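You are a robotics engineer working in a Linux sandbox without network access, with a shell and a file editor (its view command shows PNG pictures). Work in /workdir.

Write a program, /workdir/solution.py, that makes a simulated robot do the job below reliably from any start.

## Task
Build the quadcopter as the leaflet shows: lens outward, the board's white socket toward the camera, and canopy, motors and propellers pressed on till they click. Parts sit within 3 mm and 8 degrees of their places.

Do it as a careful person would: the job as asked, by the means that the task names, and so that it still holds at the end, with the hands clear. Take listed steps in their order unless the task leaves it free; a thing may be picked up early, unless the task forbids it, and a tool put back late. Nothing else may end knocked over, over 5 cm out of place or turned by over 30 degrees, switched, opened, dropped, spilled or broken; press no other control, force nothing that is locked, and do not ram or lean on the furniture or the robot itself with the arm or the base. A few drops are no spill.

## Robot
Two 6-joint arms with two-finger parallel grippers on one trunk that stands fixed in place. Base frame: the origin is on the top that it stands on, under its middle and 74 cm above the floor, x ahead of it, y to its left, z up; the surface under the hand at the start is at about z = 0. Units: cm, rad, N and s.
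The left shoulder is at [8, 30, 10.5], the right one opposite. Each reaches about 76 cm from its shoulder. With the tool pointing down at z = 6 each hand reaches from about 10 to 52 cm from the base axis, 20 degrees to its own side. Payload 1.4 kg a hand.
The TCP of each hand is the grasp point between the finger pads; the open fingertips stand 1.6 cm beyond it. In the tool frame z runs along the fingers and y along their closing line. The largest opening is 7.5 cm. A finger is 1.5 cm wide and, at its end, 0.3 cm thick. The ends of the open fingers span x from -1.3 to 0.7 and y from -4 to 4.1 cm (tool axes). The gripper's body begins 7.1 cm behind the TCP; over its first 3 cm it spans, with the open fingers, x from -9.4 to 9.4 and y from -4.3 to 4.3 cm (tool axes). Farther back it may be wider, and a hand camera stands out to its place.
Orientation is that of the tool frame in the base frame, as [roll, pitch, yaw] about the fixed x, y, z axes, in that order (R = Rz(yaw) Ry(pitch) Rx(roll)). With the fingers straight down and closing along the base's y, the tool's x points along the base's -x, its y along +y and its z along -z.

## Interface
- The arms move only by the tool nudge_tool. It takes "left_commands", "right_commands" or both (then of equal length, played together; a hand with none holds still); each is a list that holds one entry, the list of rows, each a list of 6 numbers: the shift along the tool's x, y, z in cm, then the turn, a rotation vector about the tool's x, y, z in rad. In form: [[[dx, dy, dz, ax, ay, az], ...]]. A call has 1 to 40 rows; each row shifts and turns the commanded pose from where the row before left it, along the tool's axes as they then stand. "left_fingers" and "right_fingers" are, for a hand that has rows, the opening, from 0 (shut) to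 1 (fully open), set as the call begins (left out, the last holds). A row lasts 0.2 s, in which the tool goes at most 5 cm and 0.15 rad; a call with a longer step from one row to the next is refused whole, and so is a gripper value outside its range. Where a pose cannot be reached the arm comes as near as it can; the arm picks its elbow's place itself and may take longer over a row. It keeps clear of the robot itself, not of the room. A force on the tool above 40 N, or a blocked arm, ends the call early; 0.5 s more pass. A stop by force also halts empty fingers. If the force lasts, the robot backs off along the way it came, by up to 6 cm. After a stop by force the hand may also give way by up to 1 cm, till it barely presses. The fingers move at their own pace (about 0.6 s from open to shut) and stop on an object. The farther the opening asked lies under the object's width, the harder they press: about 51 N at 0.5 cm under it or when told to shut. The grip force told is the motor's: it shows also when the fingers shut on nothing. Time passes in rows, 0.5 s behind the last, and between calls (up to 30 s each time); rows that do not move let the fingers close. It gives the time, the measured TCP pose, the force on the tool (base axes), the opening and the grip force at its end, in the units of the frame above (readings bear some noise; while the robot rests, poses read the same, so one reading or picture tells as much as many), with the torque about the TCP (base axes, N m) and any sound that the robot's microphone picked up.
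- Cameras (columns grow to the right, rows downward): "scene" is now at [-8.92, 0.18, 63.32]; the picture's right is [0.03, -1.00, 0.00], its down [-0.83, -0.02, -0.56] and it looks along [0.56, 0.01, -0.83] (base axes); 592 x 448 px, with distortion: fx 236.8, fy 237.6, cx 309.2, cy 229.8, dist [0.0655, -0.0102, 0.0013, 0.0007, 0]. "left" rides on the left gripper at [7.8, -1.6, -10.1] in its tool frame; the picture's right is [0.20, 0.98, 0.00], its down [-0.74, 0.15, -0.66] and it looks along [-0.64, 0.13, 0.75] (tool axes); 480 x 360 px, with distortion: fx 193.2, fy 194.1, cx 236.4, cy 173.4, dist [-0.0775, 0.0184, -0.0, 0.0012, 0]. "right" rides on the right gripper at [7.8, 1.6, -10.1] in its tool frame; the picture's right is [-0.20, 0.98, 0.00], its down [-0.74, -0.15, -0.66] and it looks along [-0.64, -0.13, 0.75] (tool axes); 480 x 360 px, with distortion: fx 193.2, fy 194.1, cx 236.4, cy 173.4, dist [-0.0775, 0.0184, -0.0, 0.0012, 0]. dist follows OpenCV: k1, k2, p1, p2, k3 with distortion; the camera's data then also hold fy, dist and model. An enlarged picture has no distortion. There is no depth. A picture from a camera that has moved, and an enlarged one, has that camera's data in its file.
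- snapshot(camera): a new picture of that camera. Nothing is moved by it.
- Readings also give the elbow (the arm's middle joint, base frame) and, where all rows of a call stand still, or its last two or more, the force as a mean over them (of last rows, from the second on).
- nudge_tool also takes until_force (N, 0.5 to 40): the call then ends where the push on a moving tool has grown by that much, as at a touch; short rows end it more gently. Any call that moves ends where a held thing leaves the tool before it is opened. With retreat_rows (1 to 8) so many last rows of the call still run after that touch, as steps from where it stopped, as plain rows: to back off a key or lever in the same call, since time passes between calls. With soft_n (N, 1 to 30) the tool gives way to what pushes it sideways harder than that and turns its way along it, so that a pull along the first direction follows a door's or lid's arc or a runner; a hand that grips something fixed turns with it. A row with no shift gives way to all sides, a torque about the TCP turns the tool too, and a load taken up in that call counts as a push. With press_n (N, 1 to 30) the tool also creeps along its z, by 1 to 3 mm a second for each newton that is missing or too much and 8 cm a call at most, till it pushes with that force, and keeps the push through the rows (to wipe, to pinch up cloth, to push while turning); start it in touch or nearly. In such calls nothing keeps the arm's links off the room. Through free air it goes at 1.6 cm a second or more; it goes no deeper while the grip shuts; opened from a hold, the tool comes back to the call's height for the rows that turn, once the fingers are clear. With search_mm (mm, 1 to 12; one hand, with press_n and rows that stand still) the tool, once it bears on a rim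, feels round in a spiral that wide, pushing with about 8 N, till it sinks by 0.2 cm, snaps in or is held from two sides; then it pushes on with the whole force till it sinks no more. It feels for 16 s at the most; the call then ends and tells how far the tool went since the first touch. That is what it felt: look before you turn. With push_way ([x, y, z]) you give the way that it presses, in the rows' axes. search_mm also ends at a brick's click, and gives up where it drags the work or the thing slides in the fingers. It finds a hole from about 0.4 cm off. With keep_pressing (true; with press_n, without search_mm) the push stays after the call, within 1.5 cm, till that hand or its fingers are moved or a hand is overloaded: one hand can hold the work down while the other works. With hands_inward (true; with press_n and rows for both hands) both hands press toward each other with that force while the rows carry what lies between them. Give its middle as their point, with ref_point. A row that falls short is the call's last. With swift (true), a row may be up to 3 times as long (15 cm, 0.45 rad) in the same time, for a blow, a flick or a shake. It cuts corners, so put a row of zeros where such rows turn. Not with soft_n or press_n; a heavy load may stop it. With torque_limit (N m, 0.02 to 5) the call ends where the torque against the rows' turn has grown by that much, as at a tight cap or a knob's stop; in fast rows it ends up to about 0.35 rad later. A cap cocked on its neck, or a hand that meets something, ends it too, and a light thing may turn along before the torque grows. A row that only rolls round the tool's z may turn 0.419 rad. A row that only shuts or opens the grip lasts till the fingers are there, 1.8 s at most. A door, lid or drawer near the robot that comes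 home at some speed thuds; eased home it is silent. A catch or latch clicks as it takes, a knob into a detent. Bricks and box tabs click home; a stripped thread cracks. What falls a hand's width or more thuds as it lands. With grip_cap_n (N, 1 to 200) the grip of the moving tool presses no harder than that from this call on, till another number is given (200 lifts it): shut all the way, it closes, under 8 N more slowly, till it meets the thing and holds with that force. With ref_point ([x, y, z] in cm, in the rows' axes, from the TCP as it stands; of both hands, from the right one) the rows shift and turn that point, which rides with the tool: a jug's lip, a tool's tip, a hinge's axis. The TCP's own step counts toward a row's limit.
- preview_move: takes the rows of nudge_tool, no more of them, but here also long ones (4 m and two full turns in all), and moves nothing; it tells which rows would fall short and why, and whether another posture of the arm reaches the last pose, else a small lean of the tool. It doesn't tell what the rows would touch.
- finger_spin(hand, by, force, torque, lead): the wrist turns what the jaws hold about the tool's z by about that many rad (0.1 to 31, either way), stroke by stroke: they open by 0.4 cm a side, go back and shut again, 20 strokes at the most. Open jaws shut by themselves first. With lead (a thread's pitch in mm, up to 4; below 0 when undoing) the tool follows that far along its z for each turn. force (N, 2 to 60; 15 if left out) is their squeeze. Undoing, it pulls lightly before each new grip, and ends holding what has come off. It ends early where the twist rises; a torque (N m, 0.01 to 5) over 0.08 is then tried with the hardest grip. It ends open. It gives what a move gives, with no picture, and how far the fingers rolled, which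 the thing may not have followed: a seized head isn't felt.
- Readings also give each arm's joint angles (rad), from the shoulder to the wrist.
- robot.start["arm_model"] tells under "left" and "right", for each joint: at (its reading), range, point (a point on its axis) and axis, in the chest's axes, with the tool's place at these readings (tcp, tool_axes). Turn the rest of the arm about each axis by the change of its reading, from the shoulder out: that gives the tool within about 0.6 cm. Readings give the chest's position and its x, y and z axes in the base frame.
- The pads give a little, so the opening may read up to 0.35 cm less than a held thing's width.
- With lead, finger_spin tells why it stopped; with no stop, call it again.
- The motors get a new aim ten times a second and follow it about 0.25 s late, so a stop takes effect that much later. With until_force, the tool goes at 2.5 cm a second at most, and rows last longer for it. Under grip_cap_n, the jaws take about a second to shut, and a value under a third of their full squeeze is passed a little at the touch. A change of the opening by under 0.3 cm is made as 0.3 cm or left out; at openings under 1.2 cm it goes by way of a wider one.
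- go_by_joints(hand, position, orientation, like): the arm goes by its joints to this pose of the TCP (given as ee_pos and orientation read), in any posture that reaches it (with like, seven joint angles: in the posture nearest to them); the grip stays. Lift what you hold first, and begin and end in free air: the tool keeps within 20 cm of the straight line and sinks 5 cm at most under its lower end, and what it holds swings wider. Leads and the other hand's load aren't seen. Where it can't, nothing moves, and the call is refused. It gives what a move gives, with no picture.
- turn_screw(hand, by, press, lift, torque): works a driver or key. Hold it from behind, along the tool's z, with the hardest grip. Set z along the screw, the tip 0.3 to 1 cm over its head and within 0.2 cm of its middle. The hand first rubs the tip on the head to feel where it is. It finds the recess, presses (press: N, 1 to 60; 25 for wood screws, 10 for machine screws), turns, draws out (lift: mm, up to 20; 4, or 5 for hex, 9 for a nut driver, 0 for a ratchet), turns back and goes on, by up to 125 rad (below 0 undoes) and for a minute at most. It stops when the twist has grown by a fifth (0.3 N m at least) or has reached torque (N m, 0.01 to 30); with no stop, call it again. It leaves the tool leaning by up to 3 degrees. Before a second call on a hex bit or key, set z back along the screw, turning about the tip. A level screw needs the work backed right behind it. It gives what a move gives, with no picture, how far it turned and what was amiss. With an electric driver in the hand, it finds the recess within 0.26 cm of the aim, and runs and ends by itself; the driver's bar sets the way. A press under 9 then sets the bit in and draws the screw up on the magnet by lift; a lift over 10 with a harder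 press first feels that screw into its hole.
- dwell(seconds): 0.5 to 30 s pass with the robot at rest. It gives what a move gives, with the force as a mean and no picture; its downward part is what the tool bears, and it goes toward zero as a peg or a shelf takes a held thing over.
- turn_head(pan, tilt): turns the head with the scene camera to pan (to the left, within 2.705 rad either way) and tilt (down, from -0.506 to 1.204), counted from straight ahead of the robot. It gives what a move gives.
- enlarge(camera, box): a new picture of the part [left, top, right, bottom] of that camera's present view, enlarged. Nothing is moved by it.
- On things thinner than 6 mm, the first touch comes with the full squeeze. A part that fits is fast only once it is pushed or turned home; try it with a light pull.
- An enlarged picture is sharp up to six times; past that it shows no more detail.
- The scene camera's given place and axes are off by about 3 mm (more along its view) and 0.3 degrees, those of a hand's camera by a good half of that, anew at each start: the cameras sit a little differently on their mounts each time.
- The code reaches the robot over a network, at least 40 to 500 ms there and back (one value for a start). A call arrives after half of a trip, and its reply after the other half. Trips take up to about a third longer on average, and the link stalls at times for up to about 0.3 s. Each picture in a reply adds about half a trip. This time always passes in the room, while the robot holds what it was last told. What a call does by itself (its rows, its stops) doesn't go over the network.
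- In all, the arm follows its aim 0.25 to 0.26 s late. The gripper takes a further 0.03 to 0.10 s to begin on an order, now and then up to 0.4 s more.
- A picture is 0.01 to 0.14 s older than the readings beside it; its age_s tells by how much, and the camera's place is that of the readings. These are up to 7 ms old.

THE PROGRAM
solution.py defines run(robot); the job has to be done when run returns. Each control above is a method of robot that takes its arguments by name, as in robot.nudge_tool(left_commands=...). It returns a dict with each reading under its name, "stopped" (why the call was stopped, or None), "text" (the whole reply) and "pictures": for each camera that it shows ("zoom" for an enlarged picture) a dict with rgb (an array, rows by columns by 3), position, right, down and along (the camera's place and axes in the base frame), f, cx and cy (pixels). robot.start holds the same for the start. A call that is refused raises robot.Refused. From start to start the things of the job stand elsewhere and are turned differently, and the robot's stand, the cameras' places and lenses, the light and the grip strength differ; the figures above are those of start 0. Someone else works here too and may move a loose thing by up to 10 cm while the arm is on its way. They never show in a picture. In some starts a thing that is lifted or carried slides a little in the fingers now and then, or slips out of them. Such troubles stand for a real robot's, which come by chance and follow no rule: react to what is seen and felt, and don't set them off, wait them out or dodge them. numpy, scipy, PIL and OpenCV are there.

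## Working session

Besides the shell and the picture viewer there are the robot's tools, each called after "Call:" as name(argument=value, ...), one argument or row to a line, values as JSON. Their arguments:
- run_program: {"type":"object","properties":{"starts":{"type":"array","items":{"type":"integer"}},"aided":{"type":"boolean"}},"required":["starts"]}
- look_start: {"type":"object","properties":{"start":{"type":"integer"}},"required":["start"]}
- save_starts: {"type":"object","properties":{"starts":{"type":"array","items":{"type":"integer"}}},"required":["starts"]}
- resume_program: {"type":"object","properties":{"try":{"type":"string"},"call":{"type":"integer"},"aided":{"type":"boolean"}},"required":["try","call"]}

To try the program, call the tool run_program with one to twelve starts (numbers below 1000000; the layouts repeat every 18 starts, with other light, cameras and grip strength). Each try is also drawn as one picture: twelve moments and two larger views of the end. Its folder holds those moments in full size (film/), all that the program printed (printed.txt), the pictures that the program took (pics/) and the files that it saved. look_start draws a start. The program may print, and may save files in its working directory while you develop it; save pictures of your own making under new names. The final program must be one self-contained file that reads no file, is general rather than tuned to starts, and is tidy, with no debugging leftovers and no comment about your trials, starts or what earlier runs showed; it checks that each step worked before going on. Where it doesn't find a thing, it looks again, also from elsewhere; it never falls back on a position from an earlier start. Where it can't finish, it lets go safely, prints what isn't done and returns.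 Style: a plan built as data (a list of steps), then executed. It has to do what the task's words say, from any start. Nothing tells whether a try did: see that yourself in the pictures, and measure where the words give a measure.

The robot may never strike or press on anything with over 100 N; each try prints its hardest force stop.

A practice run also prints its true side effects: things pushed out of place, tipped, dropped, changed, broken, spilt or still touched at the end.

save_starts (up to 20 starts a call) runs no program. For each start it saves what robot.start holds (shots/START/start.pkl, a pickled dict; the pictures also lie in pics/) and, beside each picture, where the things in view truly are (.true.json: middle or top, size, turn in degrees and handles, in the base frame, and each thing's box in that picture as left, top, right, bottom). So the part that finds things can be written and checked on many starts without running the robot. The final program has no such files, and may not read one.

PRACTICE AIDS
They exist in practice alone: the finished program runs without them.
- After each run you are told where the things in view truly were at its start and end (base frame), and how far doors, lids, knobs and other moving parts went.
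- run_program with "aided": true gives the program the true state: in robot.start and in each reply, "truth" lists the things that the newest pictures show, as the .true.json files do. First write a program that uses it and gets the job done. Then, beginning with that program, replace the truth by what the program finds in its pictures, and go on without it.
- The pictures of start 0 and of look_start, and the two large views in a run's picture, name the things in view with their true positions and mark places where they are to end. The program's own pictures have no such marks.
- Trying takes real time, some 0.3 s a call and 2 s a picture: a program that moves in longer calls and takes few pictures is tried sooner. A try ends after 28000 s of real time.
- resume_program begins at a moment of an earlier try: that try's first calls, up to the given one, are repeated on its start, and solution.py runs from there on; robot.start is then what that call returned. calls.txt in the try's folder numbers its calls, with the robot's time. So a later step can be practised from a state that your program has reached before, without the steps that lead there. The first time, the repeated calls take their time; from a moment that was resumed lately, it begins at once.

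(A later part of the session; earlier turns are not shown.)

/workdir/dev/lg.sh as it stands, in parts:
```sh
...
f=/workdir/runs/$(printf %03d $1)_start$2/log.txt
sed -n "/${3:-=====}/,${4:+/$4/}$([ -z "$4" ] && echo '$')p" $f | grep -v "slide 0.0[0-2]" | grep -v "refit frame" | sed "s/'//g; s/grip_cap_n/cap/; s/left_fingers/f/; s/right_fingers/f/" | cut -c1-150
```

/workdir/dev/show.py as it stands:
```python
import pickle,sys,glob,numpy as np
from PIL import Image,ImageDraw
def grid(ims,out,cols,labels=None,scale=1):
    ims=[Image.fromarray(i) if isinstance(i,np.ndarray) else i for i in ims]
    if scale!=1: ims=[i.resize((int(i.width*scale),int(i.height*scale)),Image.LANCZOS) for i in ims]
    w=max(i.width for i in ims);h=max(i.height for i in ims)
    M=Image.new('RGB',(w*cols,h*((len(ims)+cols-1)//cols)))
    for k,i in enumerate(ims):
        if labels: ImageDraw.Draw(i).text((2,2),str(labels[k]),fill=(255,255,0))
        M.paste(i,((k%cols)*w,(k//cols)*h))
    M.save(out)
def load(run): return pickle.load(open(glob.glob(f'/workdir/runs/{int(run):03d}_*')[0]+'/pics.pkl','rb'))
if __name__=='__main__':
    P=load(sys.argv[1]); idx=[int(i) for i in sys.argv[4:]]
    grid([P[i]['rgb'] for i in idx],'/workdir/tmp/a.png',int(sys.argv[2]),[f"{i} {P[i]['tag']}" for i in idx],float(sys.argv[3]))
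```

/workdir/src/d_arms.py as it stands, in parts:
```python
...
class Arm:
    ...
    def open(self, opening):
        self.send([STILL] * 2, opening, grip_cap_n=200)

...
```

```bash
cd /workdir; cat dev/devtools.py | head -60; cat dev/sf.py; grep -n "#20[5-9]\|#21[0-9]" runs/026_start58/log.txt | cut -c1-140; ls shots | head -50 | tr '\n' ' '
```

```text
import glob, pickle, json, sys
def loadsrc(ns, upto='z'):
    for f in sorted(glob.glob('/workdir/src/*.py')):
        if f.split('/')[-1][0]<=upto: exec(compile(open(f).read(),f,'exec'),ns)
loadsrc(globals())
from show import grid, load
np.set_printoptions(precision=3,suppress=True,linewidth=170)
def draw(pic,items,k=1,gain=1.3,cols=((255,255,0),(255,0,255),(0,255,0),(255,255,255))):
    im=np.clip(pic.rgb*gain,0,255).astype('u1')
    if k!=1: im=cv2.resize(im,None,fx=k,fy=k,interpolation=cv2.INTER_CUBIC)
    for i,(sh,T) in enumerate(items):
        l=outline(pic,sh,T,[x for j,x in enumerate(items) if j!=i],count=900)
        for (x,y),w in zip((l.pixels+0.5)*k-0.5,l.weights):
            im[int(round(y)),int(round(x))]=cols[i%4] if w>0.5 else (255,80,80)
    return im
def filepic(path):
    j=json.load(open(path.replace('.png','.json'))); j['rgb']=cv2.imread(path)[:,:,::-1].copy(); return j
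def fitparams(build,params,free,groups,iters=4,reach=(6,4,3,3),verbose=True,sig=0.3,doubt=(1,1,1,.1,.1,.1)):
    """groups: list of [pictures, pose, others]; joint fit of poses and params"""
    P=dict(params)
    for it in range(iters):
        keys=set(G[4] if len(G)>4 else None for G in groups); B_=lambda Q:{k:(build(Q) if k is None else build(Q,k)) for k in keys}
        SH=B_(P); n=len(free); H=np.eye(n)/sig**2; g=-np.array([P[k]-params[k] for k in free])/sig**2
        SH2=[]
        for k in free:
            Q=dict(P);Q[k]+=0.004;SH2.append(B_(Q))
        for G in groups:
            key=G[4] if len(G)>4 else None; sh=SH[key]; sh2=[x[key] for x in SH2]
            pics,T=G[0],G[1]; oth=G[2] if len(G)>2 else ()
            f=fit_edges(pics,sh,T,np.array(G[3] if len(G)>3 else doubt),oth,reaches=(reach[it],),count=900);G[1]=T=f.pose
            Js=[];ws=[];rs=[]
            for p in pics:
                l=outline(p,sh,T,oth,900)
                if not len(l.points): continue
                off,st=edge_candidates(p,l,reach[it])
                v=st*np.exp(-0.5*(off/(reach[it]/2.2))**2);su=v.sum(1)
                loc=apply(inv(T),l.points)
                # which edge each point lies on
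                A=sh.ends[:,0];B=sh.ends[:,1]-A
                t=np.clip(np.einsum('nek,ek->ne',loc[:,None]-A,B)/(B*B).sum(1),0,1)
                e=np.linalg.norm(A+t[...,None]*B-loc[:,None],axis=2).argmin(1); t=t[np.arange(len(e)),e]
                Jp=np.zeros((len(e),n))
                for i,s2 in enumerate(sh2):
                    d=np.zeros((len(e),3))
                    for o in np.unique(sh.owner[e]):
                        m=sh.owner[e]==o; c=s2.solids[o].corners
                        for end,wt in((0,1-t[m]),(1,t[m])):
                            X=sh.ends[e[m],end]; d[m]+=wt[:,None]*(c[np.linalg.norm(X[:,None]-c,axis=2).argmin(1)]-X)
                    Jp[:,i]=((p.project(apply(T,loc+d))-l.pixels)*l.normals).sum(1)/0.004
                Js.append(np.c_[slopes(p,l,T[:3,3]),Jp]);ws.append(l.weights*su/(su+.15));rs.append((v*off).sum(1)/(su+1e-9))
            J=np.vstack(Js);w=np.concatenate(ws);r=np.concatenate(rs)
            A=J.T@(J*w[:,None]);b=J.T@(w*r);A[:6,:6]+=np.diag(1/np.square(G[3] if len(G)>3 else doubt))
            K=A[6:,:6]@np.linalg.inv(A[:6,:6]);H+=A[6:,6:]-K@A[:6,6:];g+=b[6:]-K@b[:6]
            if verbose and it==iters-1: print('match %.2f rms %.2f'%(f.match,np.sqrt((w*r*r).sum()/w.sum())),end='; ')
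        d=np.linalg.solve(H,g)
        for k,x in zip(free,d):P[k]+=x
    sd=np.sqrt(np.diag(np.linalg.inv(H)))
    if verbose: print('\n'+', '.join('%s=%.3f(%.3f)'%(k,P[k],s) for k,s in zip(free,sd)))
    return P

import sys,glob; sys.path.insert(0,'/workdir/dev')
from show import grid
from PIL import Image
# usage: sf.py RUN START cols scale fitnums
d=f'/workdir/runs/{int(sys.argv[1]):03d}_start{sys.argv[2]}'
def f(i): return d+'/fits/%04d.jpg'%int(i) if i.isdigit() else glob.glob(d+'/pics/%03d_*.png'%int(i[1:]))[0]
grid([Image.open(f(i)).convert('RGB') for i in sys.argv[5:]],'/workdir/tmp/a.png',int(sys.argv[3]),sys.argv[5:],float(sys.argv[4]))
773:  #205 refit blue m0.98 n341 [0.06 -0.02 0.04] [0.40 -1.31 -0.19]
775:  #206 refit blue m0.97 n328 [0.04 -0.02 0.00] [0.02 -0.01 -0.20]
782:  #207 recognise orange m0.72 n0 [2.02 0.77 -0.71] [7.22 -3.28 1.94]
786:  #208 touch orange m0.75 n345 [-0.00 0.03 -0.06] [-0.18 0.25 -0.27]
789:  #209 touch orange m0.74 n340 [-0.01 0.12 -0.07] [0.26 0.61 0.16]
792:  #210 touch orange m0.74 n316 [-0.29 0.28 -0.18] [0.63 2.11 -0.01]
805:  #211 survey res(37.8,8.8,0.6) fra(18.2,-9.1,2.0) pla(23.1,-33.5,0.7) ora(23.0,-47.7,0.8L) blu(49.7,-42.8,0.6)
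811:  #212 recognise orange m0.67 n0 [2.13 0.80 -0.59] [7.82 -3.27 1.94]
815:  #213 touch orange m0.76 n316 [0.00 -0.03 -0.07] [-0.00 -0.28 -0.17]
818:  #214 touch orange m0.76 n314 [-0.06 -0.03 0.00] [0.32 0.44 -0.02]
822:  #215 load orange m0.73 n204 [0.05 -0.12 0.08] [3.83 1.98 0.29]
825:  #216 load orange m0.74 n192 [0.01 0.01 -0.01] [-1.16 0.43 -4.14]
833:  #217 recognise orange m0.00 n0 [0.00 0.00 0.00] [0.00 0.00 0.00]
845:  #218 survey res(37.8,8.8,0.6) fra(18.2,-9.1,2.0) pla(23.1,-33.5,0.7) ora(36.8,-32.0,0.6) blu(49.7,-42.8,0.6)
851:  #219 recognise orange m0.91 n0 [1.44 1.03 -0.11] [2.62 -8.47 178.74]
0 1 10 11 12 13 14 15 16 17 2 3 4 5 6 7 8 9 
```

```bash
cd /workdir; n=$(grep -n "#205 " runs/026_start58/log.txt | cut -d: -f1); m=$(grep -n "#220 " runs/026_start58/log.txt | cut -d: -f1); sed -n "$((n-12)),${m}p" runs/026_start58/log.txt | sed "s/'//g; s/grip_cap_n/cap/; s/left_fingers/f/; s/right_fingers/f/" | cut -c1-140
```

```text
484 t714 R1  -> [24.17 -4.57 6.21] F1 -0 4 w1.40 g32  
  #202 refit frame m0.68 n102 [-0.01 -0.03 0.02] [-0.05 0.15 -0.03]
  #203 load blue m0.75 n205 [0.01 -0.02 0.01] [-0.43 -0.34 -0.08]
slide 0.01
miss [0.02 -0.03 0.08] [-0.50 0.11 -0.29] F [0.70 -0.10 4.10]
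ENTER blue 0.08
486 t718 R8 {press_n: 12} -> [24.18 -4.64 6.12] F1 3 12 w1.40 g32  
487 t720 R8 {press_n: 20} -> [24.25 -4.66 5.92] F-1 3 19 w1.40 g31  {heard: snap}
488 t723 R8 {press_n: 1} -> [24.26 -4.63 6.10] F-1 -2 -0 w1.40 g31  
489 t724 R2 {cap: 200, f: 0.29} -> [24.26 -4.63 6.08] F-0 -0 -1 w2.18 g0  
490 t726 R3  -> [24.36 -4.58 9.95] F0 -0 -1 w2.18 g0  
  #204 find frame m0.81 n132 [0.02 -0.07 0.03] [0.03 0.29 -0.28]
  #205 refit blue m0.98 n341 [0.06 -0.02 0.04] [0.40 -1.31 -0.19]
SEATED blue [0.06 -0.02 0.04] [0.40 -1.31 -0.19]
  #206 refit blue m0.97 n328 [0.04 -0.02 0.00] [0.02 -0.01 -0.20]
===== rear left propeller step 14 call 492 wall 1369
MOVE right True 2.15 60.21 18.32
493 t730 R2 {cap: 200, f: 0.36} -> [24.35 -4.57 10.04] F0 -1 0 w2.69 g0  
497 t735 R15  -> [21.45 -47.25 6.25] F0 -1 -0 w2.69 g0  
guess orange 0.63 0.55 0.71 [24.83 -47.74 0.03] yaw172 tilt84
guess orange 0.72 0.66 0.79 [25.08 -46.38 0.05] yaw-8 tilt96
  #207 recognise orange m0.72 n0 [2.02 0.77 -0.71] [7.22 -3.28 1.94]
room 0.54 2.32
room 0.54 1.85
499 t738 R3  -> [23.62 -46.81 2.60] F0 1 0 w2.69 g0  
  #208 touch orange m0.75 n345 [-0.00 0.03 -0.06] [-0.18 0.25 -0.27]
miss [0.05 0.12 -1.04] [0.53 0.44 -0.15]
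501 t740 R1  -> [23.66 -46.69 2.21] F2 -2 23 w2.69 g0  
  #209 touch orange m0.74 n340 [-0.01 0.12 -0.07] [0.26 0.61 0.16]
miss [0.02 0.10 -0.69] [0.14 0.42 -0.09]
503 t742 R1  -> [23.46 -46.43 1.87] F2 -5 33 w2.69 g0  
  #210 touch orange m0.74 n316 [-0.29 0.28 -0.18] [0.63 2.11 -0.01]
miss [-0.01 0.10 -0.52] [0.64 1.69 -0.19]
505 t744 R1  -> [23.59 -46.70 2.32] F2 -1 17 w2.69 g0 stopped in row 1 (right hand): the force on the tool passed its limit at 49 N (the rea
Trouble the right arm was stopped: stopped in row 1 (right hand): the force on the tool passed its limit at 49 N (the readings are from afte
506 t745 R2 {cap: 200, f: 0.47} -> [23.54 -46.78 2.24] F1 -2 14 w3.47 g0  {stops so far: 1, the hardest at 49 N}
507 t747 R3  -> [23.46 -46.64 5.67] F1 0 1 w3.50 g0  {stops so far: 1, the hardest at 49 N}
509 t750 R9  -> [25.54 -29.85 33.18] F0 -1 -1 w3.50 g0  {stops so far: 1, the hardest at 49 N}
guess plank 0.82 0.90 0.73 [23.07 -33.46 -0.04] yaw116 tilt0
guess frame 0.82 0.77 0.87 [18.22 -9.12 -0.00] yaw96 tilt0
guess orange 0.80 0.73 0.86 [23.05 -47.13 0.60] yaw-9 tilt88
guess orange 0.70 0.67 0.74 [22.82 -48.53 0.63] yaw171 tilt92
guess blue 0.92 0.87 0.98 [49.72 -42.81 0.00] yaw166 tilt1
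guess blue 0.79 0.80 0.79 [49.95 -42.94 1.19] yaw166 tilt179
  #211 survey res(37.8,8.8,0.6) fra(18.2,-9.1,2.0) pla(23.1,-33.5,0.7) ora(23.0,-47.7,0.8L) blu(49.7,-42.8,0.6)
MOVE right True 13.02 60.92 20.12
522 t763 R2 {cap: 200, f: 0.36} -> [25.43 -29.88 33.18] F0 -1 -1 w2.69 g0  {stops so far: 1, the hardest at 49 N}
526 t767 R8  -> [21.11 -46.85 5.94] F0 0 2 w2.69 g0  {stops so far: 1, the hardest at 49 N}
guess orange 0.67 0.51 0.83 [25.18 -46.34 0.16] yaw-8 tilt96
guess orange 0.54 0.44 0.64 [22.97 -47.08 2.52] yaw173 tilt80
  #212 recognise orange m0.67 n0 [2.13 0.80 -0.59] [7.82 -3.27 1.94]
room 0.71 1.25
room 0.71 1.03
528 t770 R3  -> [23.72 -46.48 2.24] F-1 1 1 w2.69 g0  {stops so far: 1, the hardest at 49 N}
  #213 touch orange m0.76 n316 [0.00 -0.03 -0.07] [-0.00 -0.28 -0.17]
miss [-0.09 -0.10 -0.87] [-0.11 -0.45 -0.26]
530 t772 R1  -> [23.59 -46.56 1.48] F1 -0 3 w2.69 g0  {stops so far: 1, the hardest at 49 N}
  #214 touch orange m0.76 n314 [-0.06 -0.03 0.00] [0.32 0.44 -0.02]
miss [-0.00 -0.04 -0.11] [0.11 0.47 -0.01]
532 t775 R5 {cap: 35, f: 0.0} -> [23.65 -46.70 1.41] F-2 2 4 w1.06 g28  {stops so far: 1, the hardest at 49 N}
533 t777 R3  -> [23.67 -46.65 5.30] F0 -1 -0 w1.06 g28  {stops so far: 1, the hardest at 49 N}
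  #215 load orange m0.73 n204 [0.05 -0.12 0.08] [3.83 1.98 0.29]
grip [0.02 -0.10 -0.04 -0.06 0.05 0.02]
536 t784 R20  -> [36.82 -31.34 4.90] F-0 0 1 w1.06 g29  {stops so far: 1, the hardest at 49 N}
  #216 load orange m0.74 n192 [0.01 0.01 -0.01] [-1.16 0.43 -4.14]
slide 0.08
538 t787 R3 {until_force: 12} -> [36.60 -31.54 0.69] F0 1 1 w1.06 g28  {stops so far: 1, the hardest at 49 N}
539 t790 R8 {press_n: 2} -> [36.82 -31.47 -0.30] F0 0 -0 w1.06 g28  {stops so far: 1, the hardest at 49 N}
landed [0.06 -0.04 -0.92 -0.01 -0.01 -0.00]
540 t791 R2 {cap: 200, f: 0.25} -> [37.04 -31.53 -0.00] F0 1 3 w1.85 g0  {stops so far: 1, the hardest at 49 N}
541 t794 R7  -> [34.75 -30.62 0.54] F1 -0 -2 w1.88 g0  {stops so far: 1, the hardest at 49 N}
542 t795 R3  -> [34.60 -30.65 4.49] F0 -1 -1 w1.88 g0  {stops so far: 1, the hardest at 49 N}
  #217 recognise orange m0.00 n0 [0.00 0.00 0.00] [0.00 0.00 0.00]
Trouble the orange is not where it was 
544 t798 R2 {cap: 200, f: 0.36} -> [34.62 -30.68 4.48] F1 0 0 w2.66 g0  {stops so far: 1, the hardest at 49 N}
545 t800 R7  -> [32.54 -29.91 5.68] F0 -0 0 w2.66 g0  {stops so far: 1, the hardest at 49 N}
546 t802 R3  -> [32.51 -29.88 9.65] F-1 0 -1 w2.66 g0  {stops so far: 1, the hardest at 49 N}
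548 t806 R11  -> [25.72 -30.18 32.89] F-1 -0 -1 w2.66 g0  {stops so far: 1, the hardest at 49 N}
guess plank 0.82 0.90 0.73 [23.07 -33.46 -0.04] yaw116 tilt0
guess frame 0.82 0.78 0.87 [18.22 -9.12 -0.00] yaw96 tilt0
guess orange 0.81 0.71 0.91 [37.08 -32.19 0.95] yaw81 tilt180
guess orange 0.72 0.65 0.78 [36.76 -31.94 -0.00] yaw82 tilt2
guess blue 0.92 0.87 0.98 [49.72 -42.82 -0.00] yaw166 tilt1
guess blue 0.79 0.80 0.78 [49.95 -42.94 1.19] yaw166 tilt179
  #218 survey res(37.8,8.8,0.6) fra(18.2,-9.1,2.0) pla(23.1,-33.5,0.7) ora(36.8,-32.0,0.6) blu(49.7,-42.8,0.6)
MOVE right False 1.66 0.01 4.02
561 t818 R2 {cap: 200, f: 0.41} -> [25.56 -30.12 32.90] F0 1 0 w3.08 g0  {stops so far: 1, the hardest at 49 N}
565 t824 R16  -> [35.69 -33.24 5.97] F0 1 0 w3.08 g0  {stops so far: 1, the hardest at 49 N}
guess orange 0.91 0.95 0.86 [38.21 -30.91 -0.08] yaw81 tilt4
guess orange 0.86 0.88 0.84 [38.23 -31.03 0.96] yaw81 tilt179
  #219 recognise orange m0.91 n0 [1.44 1.03 -0.11] [2.62 -8.47 178.74]
room 0.48 1.45
room 0.48 1.37
567 t827 R3  -> [37.39 -32.51 2.75] F-2 0 0 w3.08 g0  {stops so far: 1, the hardest at 49 N}
  #220 touch orange m0.82 n326 [0.06 0.11 -0.25] [-2.15 -1.40 -0.19]
```

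```bash
cd /workdir; python3 dev/sf.py 26 58 3 0.9 212 215 216 217 219 220; sed -n 60,100p dev/devtools.py
```

```text
def toolpose(p,h):
    st=p['state']; return pose(st[h+'_ee_pos'],Rotation.from_euler('xyz',st[h+'_orientation']).as_matrix())

NAMES={'quadcopter frame':'frame','flight battery':'battery','flight board':'board','flight camera':'camera','quadcopter motor':'motor','orange propeller':'orange','blue propeller':'blue','white canopy':'canopy','board rest':'rest','propeller board':'plank','quadcopter leaflet':'leaflet'}
def truth_pose(t):
    k=NAMES.get(t['name']); c=np.array(t['centre'],float); yaw=np.radians(t['yaw'])
    if k is None: return None,None
    if k=='motor' and t['tilt']>45:
        R=rot_z(yaw)@rot_y(PI/2); return k,pose(c-R@[0,0,1.5],R)
    if k=='leaflet': yaw+=PI/2
    z=t['foot_top_z'][0] if t['tilt']<2 else c[2]-t['size'][2]/2
    if k=='camera': c=c+rot_z(yaw)@[0,0.45,0]
    return k,pose([c[0],c[1],z],rot_z(yaw))
def truth_list(s):
    t=[]
    for h in('scene','left','right'):
        for x in json.load(open(f'/workdir/shots/{s}/pics/000_{h}.true.json'))['things']:
            if not any(y['centre']==x['centre'] and y['name']==x['name'] for y in t): t.append(x)
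    return t
def loadfit(run,n):
    d=pickle.load(open(glob.glob(f'/workdir/runs/{int(run):03d}_*' if str(run).isdigit() else f'/workdir/runs/{run}')[0]+'/fits/%04d.pkl'%n,'rb'))
    P=d['pose']; p=Picture(dict(rgb=cv2.imdecode(d['jpg'],1),f=d['f'],cx=d['centre'][0]+.5,cy=d['centre'][1]+.5,position=P[:3,3],right=P[:3,0],down=P[:3,1],along=P[:3,2]))
    if d['tool'] is not None: p.hidden=[(finger_shape(round(d['width'],2)),d['tool'])]
    d['others']=[(SHAPES[k],T) for k,T in d['others'] if k]; return p,d
```

View /workdir/tmp/a.png

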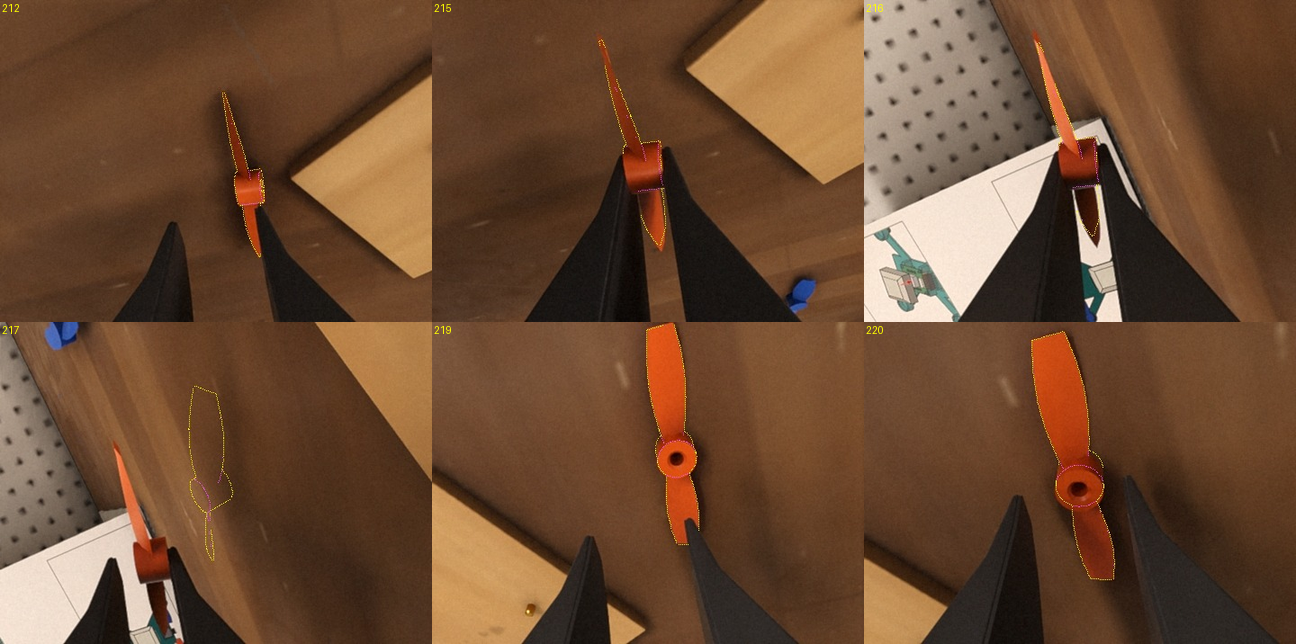

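```bash
cd /workdir; python3 - <<'E'
import glob,re,numpy as np
rows=[]
for f in sorted(glob.glob('runs/02[3-6]_*/log.txt')):
    last=None
    for l in open(f):
        m=re.search(r'-> \[(\S+) (\S+) (\S+)\]',l)
        if m: last=[float(x) for x in m.groups()]
        m=re.search(r'recognise (\w+) m(\S+) n0 \[(\S+) (\S+) (\S+)\]',l)
        if m:
            d=np.array([float(x) for x in m.groups()[2:]])
            if np.hypot(*d[:2])>1.1 or float(m[2])<.6: print(f[5:16],m[1],m[2],d,last)
            rows.append(np.r_[np.hypot(*d[:2]),d[2]])
r=np.array(rows);print(len(r),np.percentile(r[:,0],[50,90,99]),np.percentile(r[:,1],[1,10,50,90,99]))
E
grep -h -B2 "^landed" runs/02[3-6]_*/log.txt | grep -v "^--" | sed "s/'//g" | awk '/until_force/{a=$0} /press_n/{b=$0} /^landed/{match(a,/-> \[.*\] F[-0-9 ]*/);x=substr(a,RSTART,RLENGTH);match(b,/-> \[.*\] F[-0-9 ]*/);print x, substr(b,RSTART,RLENGTH), $4}' | head -40
```

```text
023_start37 motor 0.59 [ 0.02  0.42 -0.06] [33.63, 9.74, 6.29]
023_start37 motor 0.53 [0.28 0.06 0.03] [18.25, 23.24, 7.35]
023_start37 motor 0.53 [-0.04 -0.03  0.  ] [21.49, 19.19, 7.45]
023_start37 motor 0.51 [ 0.29 -0.07  0.02] [25.81, 20.84, 7.01]
023_start37 motor 0.59 [ 0.53  0.12 -0.19] [26.41, 21.35, 6.75]
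023_start37 motor 0.52 [0.52 0.05 0.02] [25.64, 20.99, 6.99]
023_start38 camera 0.00 [0. 0. 0.] [33.05, 17.3, 7.5]
023_start38 motor 0.59 [ 0.24  0.2  -0.16] [30.04, 2.08, 7.81]
023_start38 motor 0.55 [-0.51  0.08 -0.32] [30.55, 7.17, 7.5]
023_start38 motor 0.54 [ 0.67  0.34 -0.52] [18.82, 15.86, 7.75]
023_start38 motor 0.54 [-0.29 -0.21 -0.52] [26.64, 19.7, 7.61]
023_start39 motor 0.54 [ 0.04 -0.11 -0.2 ] [29.07, 24.91, 7.09]
023_start39 motor 0.53 [ 0.38  0.01 -0.13] [23.65, 34.47, 7.18]
023_start39 motor 0.52 [ 0.26 -0.08 -0.08] [27.25, 24.44, 7.04]
024_start41 motor 0.57 [ 0.17 -0.09 -0.38] [32.24, -10.24, 6.42]
024_start41 motor 0.52 [ 0.03 -0.22 -0.12] [25.46, -19.46, 7.55]
024_start41 motor 0.52 [ 0.16  0.32 -0.01] [23.72, 12.94, 7.29]
024_start41 motor 0.53 [-0.05 -0.   -0.08] [24.1, 19.61, 7.31]
024_start41 motor 0.74 [-0.9   0.85 -0.62] [51.27, 34.41, 7.02]
024_start41 motor 0.53 [ 0.48 -0.03 -0.02] [30.07, 15.55, 7.63]
024_start42 motor 0.51 [-0.12 -0.12 -0.36] [22.02, 11.5, 7.81]
024_start42 motor 0.57 [-0.63  0.13 -0.5 ] [21.69, 17.84, 8.69]
024_start42 motor 0.52 [ 0.03  0.34 -0.26] [21.73, 17.79, 7.19]
024_start42 motor 0.52 [-0.37  0.32  0.04] [29.74, 9.37, 7.43]
024_start42 motor 0.52 [ 0.67 -0.05 -0.2 ] [28.25, 9.68, 7.15]
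024_start43 canopy 0.97 [-0.27  1.23 -0.37] [45.71, -3.34, 6.81]
024_start43 camera 0.39 [0.49 1.34 1.94] [43.57, 23.48, 12.74]
024_start44 motor 0.51 [ 0.04 -0.08  0.06] [25.82, 16.59, 7.14]
024_start44 motor 0.52 [-0.25  0.51  0.05] [21.05, -12.24, 7.13]
024_start44 motor 0.46 [ 0.02 -0.01 -0.04] [37.74, 20.79, 7.02]
024_start44 motor 0.00 [0. 0. 0.] [27.22, -6.12, 7.49]
024_start44 motor 0.55 [0.05 0.33 0.04] [22.4, -13.93, 6.94]
024_start44 motor 0.56 [ 0.19 -0.19  0.06] [22.92, 32.61, 5.94]
024_start44 motor 0.57 [-0.24 -0.13  0.12] [23.51, 31.34, 5.84]
024_start44 motor 0.47 [-0.09  0.15  0.11] [25.24, 27.16, 7.12]
024_start45 battery 0.86 [-1.52  1.37 -0.32] [30.94, 32.29, 7.04]
024_start45 board 0.83 [-0.42  1.11 -0.2 ] [35.47, 14.66, 7.91]
024_start45 camera 1.03 [-0.75  1.4  -0.39] [40.61, 23.58, 8.32]
024_start45 motor 0.51 [ 0.77 -0.24  0.11] [14.22, -10.44, 8.1]
024_start45 motor 0.53 [0.05 0.11 0.01] [14.6, 11.4, 7.31]
024_start45 motor 0.53 [-0.26  0.14 -0.18] [16.82, 13.81, 8.46]
024_start45 motor 0.51 [ 0.24  0.13 -0.48] [29.85, -6.45, 7.69]
024_start45 motor 0.58 [ 1.03 -0.24  0.01] [19.84, 12.28, 7.89]
024_start45 blue 0.95 [ 0.49 -1.4   0.27] [0.92, -18.61, 12.48]
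024_start45 blue 0.95 [ 0.42 -1.08  0.28] [-2.19, -21.13, 10.55]
024_start45 blue 0.92 [ 0.5  -1.46  0.3 ] [0.97, -18.23, 12.13]
024_start45 orange 0.31 [-0.28 -0.36  0.73] [10.32, -23.71, 12.4]
024_start45 orange 0.30 [-0.34 -0.33  1.09] [10.6, -23.96, 12.45]
024_start45 orange 0.29 [-0.11 -0.17  0.21] [10.43, -23.99, 12.3]
024_start45 orange 0.30 [-0.36 -0.38  1.1 ] [10.55, -24.05, 12.49]
024_start45 orange 0.32 [1.   0.09 0.59] [10.6, -23.9, 12.27]
024_start45 orange 0.31 [1.2  0.46 0.24] [10.54, -23.97, 12.3]
024_start45 orange 0.35 [ 0.03 -0.09 -0.06] [10.73, -23.89, 12.33]
024_start45 orange 0.36 [ 0.06 -0.22 -0.23] [10.61, -23.83, 12.38]
024_start46 battery 0.85 [-0.48  1.2  -0.51] [35.91, 27.58, 7.13]
024_start46 canopy 0.98 [ 0.51  1.18 -0.19] [40.2, -17.93, 7.07]
024_start46 motor 0.59 [-0.15  0.2  -0.06] [29.09, -7.6, 6.98]
024_start46 motor 0.56 [ 0.31 -0.24 -0.1 ] [21.83, 9.21, 8.04]
024_start46 motor 0.90 [ 0.26  1.37 -0.18] [44.61, -7.94, 6.95]
024_start46 motor 0.57 [ 0.3  -0.26  0.02] [23.31, 9.21, 7.48]
024_start46 motor 0.66 [ 0.76  1.42 -0.35] [44.78, -25.34, 4.91]
024_start46 blue 1.02 [ 1.31  1.06 -0.22] [42.53, -34.89, 6.4]
024_start46 orange 0.84 [ 1.23  1.61 -0.28] [52.61, -37.17, 6.03]
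024_start46 blue 0.98 [ 1.86 -0.21  0.11] [14.62, -43.57, 6.35]
024_start47 camera 0.57 [ 0.3   0.05 -0.41] [15.62, 16.72, 8.75]
024_start47 motor 0.52 [-0.01  0.29 -0.28] [22.27, 16.11, 7.47]
024_start47 motor 0.52 [ 0.19  0.26 -0.22] [19.84, 14.83, 7.18]
024_start47 motor 0.00 [0. 0. 0.] [19.48, 16.36, 18.4]
024_start47 motor 0.00 [0. 0. 0.] [18.39, 26.37, 14.84]
024_start54 motor 0.54 [ 0.42  0.1  -0.11] [18.69, 20.16, 7.27]
024_start54 motor 0.53 [ 0.21 -0.21  0.14] [17.8, 9.46, 7.55]
024_start54 motor 0.56 [ 0.24  0.14 -0.35] [44.27, 19.83, 7.49]
024_start54 motor 0.59 [ 0.33  0.34 -0.19] [38.54, 34.1, 7.57]
026_start58 canopy 1.03 [1.05 1.35 0.  ] [39.93, -30.55, 6.78]
026_start58 motor 0.64 [-0.39  1.22  0.08] [35.22, -2.71, 5.43]
026_start58 motor 0.53 [-0.13  0.06  0.14] [34.44, -4.88, 6.83]
026_start58 motor 0.52 [ 0.56 -0.28 -0.08] [21.84, 4.26, 7.76]
026_start58 motor 0.52 [ 0.06  0.26 -0.23] [19.55, 4.44, 8.01]
026_start58 motor 0.52 [0.17 0.18 0.18] [22.01, 1.83, 7.1]
026_start58 blue 1.01 [0.43 1.53 0.18] [44.13, -17.65, 5.99]
026_start58 orange 0.72 [ 2.02  0.77 -0.71] [21.45, -47.25, 6.25]
026_start58 orange 0.67 [ 2.13  0.8  -0.59] [21.11, -46.85, 5.94]
026_start58 orange 0.00 [0. 0. 0.] [34.6, -30.65, 4.49]
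026_start58 orange 0.91 [ 1.44  1.03 -0.11] [35.69, -33.24, 5.97]
026_start63 battery 0.87 [-1.2   1.26 -0.21] [30.65, 32.15, 6.87]
026_start63 camera 1.03 [-0.62  1.29 -0.32] [40.4, 23.78, 8.03]
026_start63 motor 0.51 [-0.35  0.53 -0.04] [24.8, 14.02, 7.52]
026_start63 motor 0.54 [0.26 0.29 0.1 ] [15.66, -10.6, 7.04]
026_start63 motor 0.52 [ 0.62  0.43 -0.21] [28.85, -8.47, 8.18]
026_start63 motor 0.53 [ 0.24 -0.72 -0.37] [29.94, -3.39, 7.79]
026_start63 motor 0.52 [ 0.37  0.41 -0.22] [28.77, -2.41, 7.97]
026_start65 board 0.81 [ 0.62 -1.18 -0.27] [38.34, 25.12, 8.25]
026_start65 motor 0.55 [ 0.26 -0.39 -0.29] [22.3, 16.8, 7.43]
026_start65 motor 0.57 [ 1.04  0.13 -0.06] [20.57, 14.9, 7.9]
026_start65 motor 0.51 [-0.23  0.21 -0.3 ] [23.59, 29.73, 7.98]
026_start65 motor 0.55 [-0.22 -0.75 -0.22] [16.24, 19.18, 7.83]
026_start65 blue 0.81 [-0.85 -1.97 -0.95] [43.94, -26.33, 7.62]
026_start65 blue 1.03 [-0.19 -1.32  0.06] [35.1, -1.82, 6.71]
026_start65 blue 1.02 [-1.34 -1.79 -0.19] [25.33, -36.34, 6.34]
347 [0.37215588 1.04893229 2.099892  ] [-0.7354 -0.47   -0.14    0.222   0.707 ]
-> [20.40 26.48 3.06] F-1 -0 0  -> [20.41 26.48 2.74] F0 -0 0  0.31
-> [20.71 26.14 3.42] F1 -0 0  -> [20.79 26.15 2.96] F1 0 -0  0.28
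-> [20.34 26.44 3.07] F0 -1 1  -> [20.43 26.48 2.73] F0 -0 0  0.31
-> [20.64 26.24 3.37] F-1 -0 0  -> [20.66 26.19 2.89] F-0 0 -0  0.22
-> [20.74 26.37 3.35] F0 0 1  -> [20.75 26.38 2.90] F1 -0 -0  0.26
-> [20.30 26.45 3.10] F0 -1 0  -> [20.40 26.47 2.76] F-0 -1 0  0.38
-> [20.66 26.24 3.30] F0 -0 1  -> [20.72 26.25 2.88] F0 1 1  0.26
-> [20.29 26.45 2.98] F0 -0 1  -> [20.34 26.51 2.58] F0 0 0  0.23
-> [18.91 23.89 3.84] F-1 1 0  -> [18.83 23.76 3.40] F1 1 -0  0.23
-> [21.20 19.34 3.22] F0 -0 0  -> [21.23 19.24 2.86] F-0 0 -1  0.16
-> [26.09 21.80 4.20] F-0 0 1  -> [26.16 21.63 3.67] F1 0 -1  0.09
-> [26.36 21.34 3.48] F0 -1 1  -> [26.35 21.34 2.94] F0 -0 1  0.23
-> [26.48 21.91 4.03] F-0 -0 -0  -> [26.47 21.81 3.56] F0 1 -0  0.08
-> [31.88 -3.90 3.45] F0 -1 -0  -> [31.87 -3.83 2.83] F-0 -0 1  0.18
-> [30.53 1.53 3.95] F0 0 0  -> [30.43 1.65 3.00] F0 0 2  -0.38
-> [30.30 7.66 4.71] F0 -1 0  -> [30.31 7.72 3.48] F-0 -1 1  -0.38
-> [18.99 16.26 3.52] F-0 1 1  -> [18.96 16.15 2.66] F1 0 3  -0.24
-> [26.46 19.28 4.10] F1 -1 0  -> [26.58 19.22 3.13] F-1 0 0  -0.47
-> [25.79 32.57 3.75] F0 0 1  -> [25.77 32.57 3.27] F0 -0 0  0.27
-> [31.51 6.16 3.07] F0 0 0  -> [31.47 6.21 2.37] F-1 0 1  0.24
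-> [28.26 0.83 3.83] F-1 0 0  -> [28.18 0.72 3.14] F-0 1 2  -0.08
-> [29.36 24.63 3.84] F-0 -0 0  -> [29.38 24.50 2.92] F-3 1 8  -0.30
-> [23.78 34.31 3.59] F0 -0 -0  -> [23.84 34.29 2.94] F-0 -0 0  -0.03
-> [27.77 24.46 3.69] F0 0 0  -> [27.81 24.23 2.87] F-0 2 3  -0.28
-> [32.22 -10.31 3.23] F0 -0 1  -> [32.23 -10.27 2.70] F0 -0 1  0.24
-> [25.46 -19.44 3.86] F-0 -1 0  -> [25.53 -19.57 3.41] F0 0 2  0.08
-> [23.02 12.94 4.21] F0 -0 1  -> [23.13 12.96 3.90] F-4 -0 7  0.38
-> [23.89 19.20 4.29] F-0 -0 -0  -> [23.88 19.06 3.73] F0 0 0  0.14
-> [30.11 16.00 3.48] F-0 0 1  -> [30.07 15.86 2.59] F-1 0 0  -0.23
-> [16.01 9.93 2.89] F-0 1 -0  -> [15.99 9.93 2.42] F0 -0 0  0.09
-> [21.69 11.56 3.02] F-2 -1 -0  -> [21.75 11.58 2.40] F0 0 1  0.04
-> [21.57 17.80 4.75] F0 -1 1  -> [21.60 17.82 4.67] F1 -0 -0  1.45
-> [30.09 10.05 3.53] F0 0 0  -> [30.14 9.97 2.75] F0 -0 -0  -0.30
-> [28.41 9.91 2.67] F-1 1 0  -> [28.36 9.92 1.72] F0 -0 0  -0.37
-> [28.80 8.85 4.17] F0 -1 -0  -> [28.89 8.85 3.82] F-1 -0 2  0.30
-> [14.66 12.47 3.77] F-0 0 -0  -> [14.69 12.41 3.30] F0 0 -1  0.15
-> [13.36 12.34 3.61] F-1 1 -2  -> [13.34 12.39 3.24] F-1 0 6  0.09
-> [14.79 12.87 3.69] F1 0 1  -> [14.84 12.87 3.36] F-0 0 3  0.02
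-> [13.21 12.09 3.78] F-0 0 1  -> [13.20 11.99 3.27] F-0 -0 4  0.15
-> [14.49 -13.12 4.30] F1 -0 1  -> [14.46 -13.19 3.63] F-1 -1 2  -0.01
```

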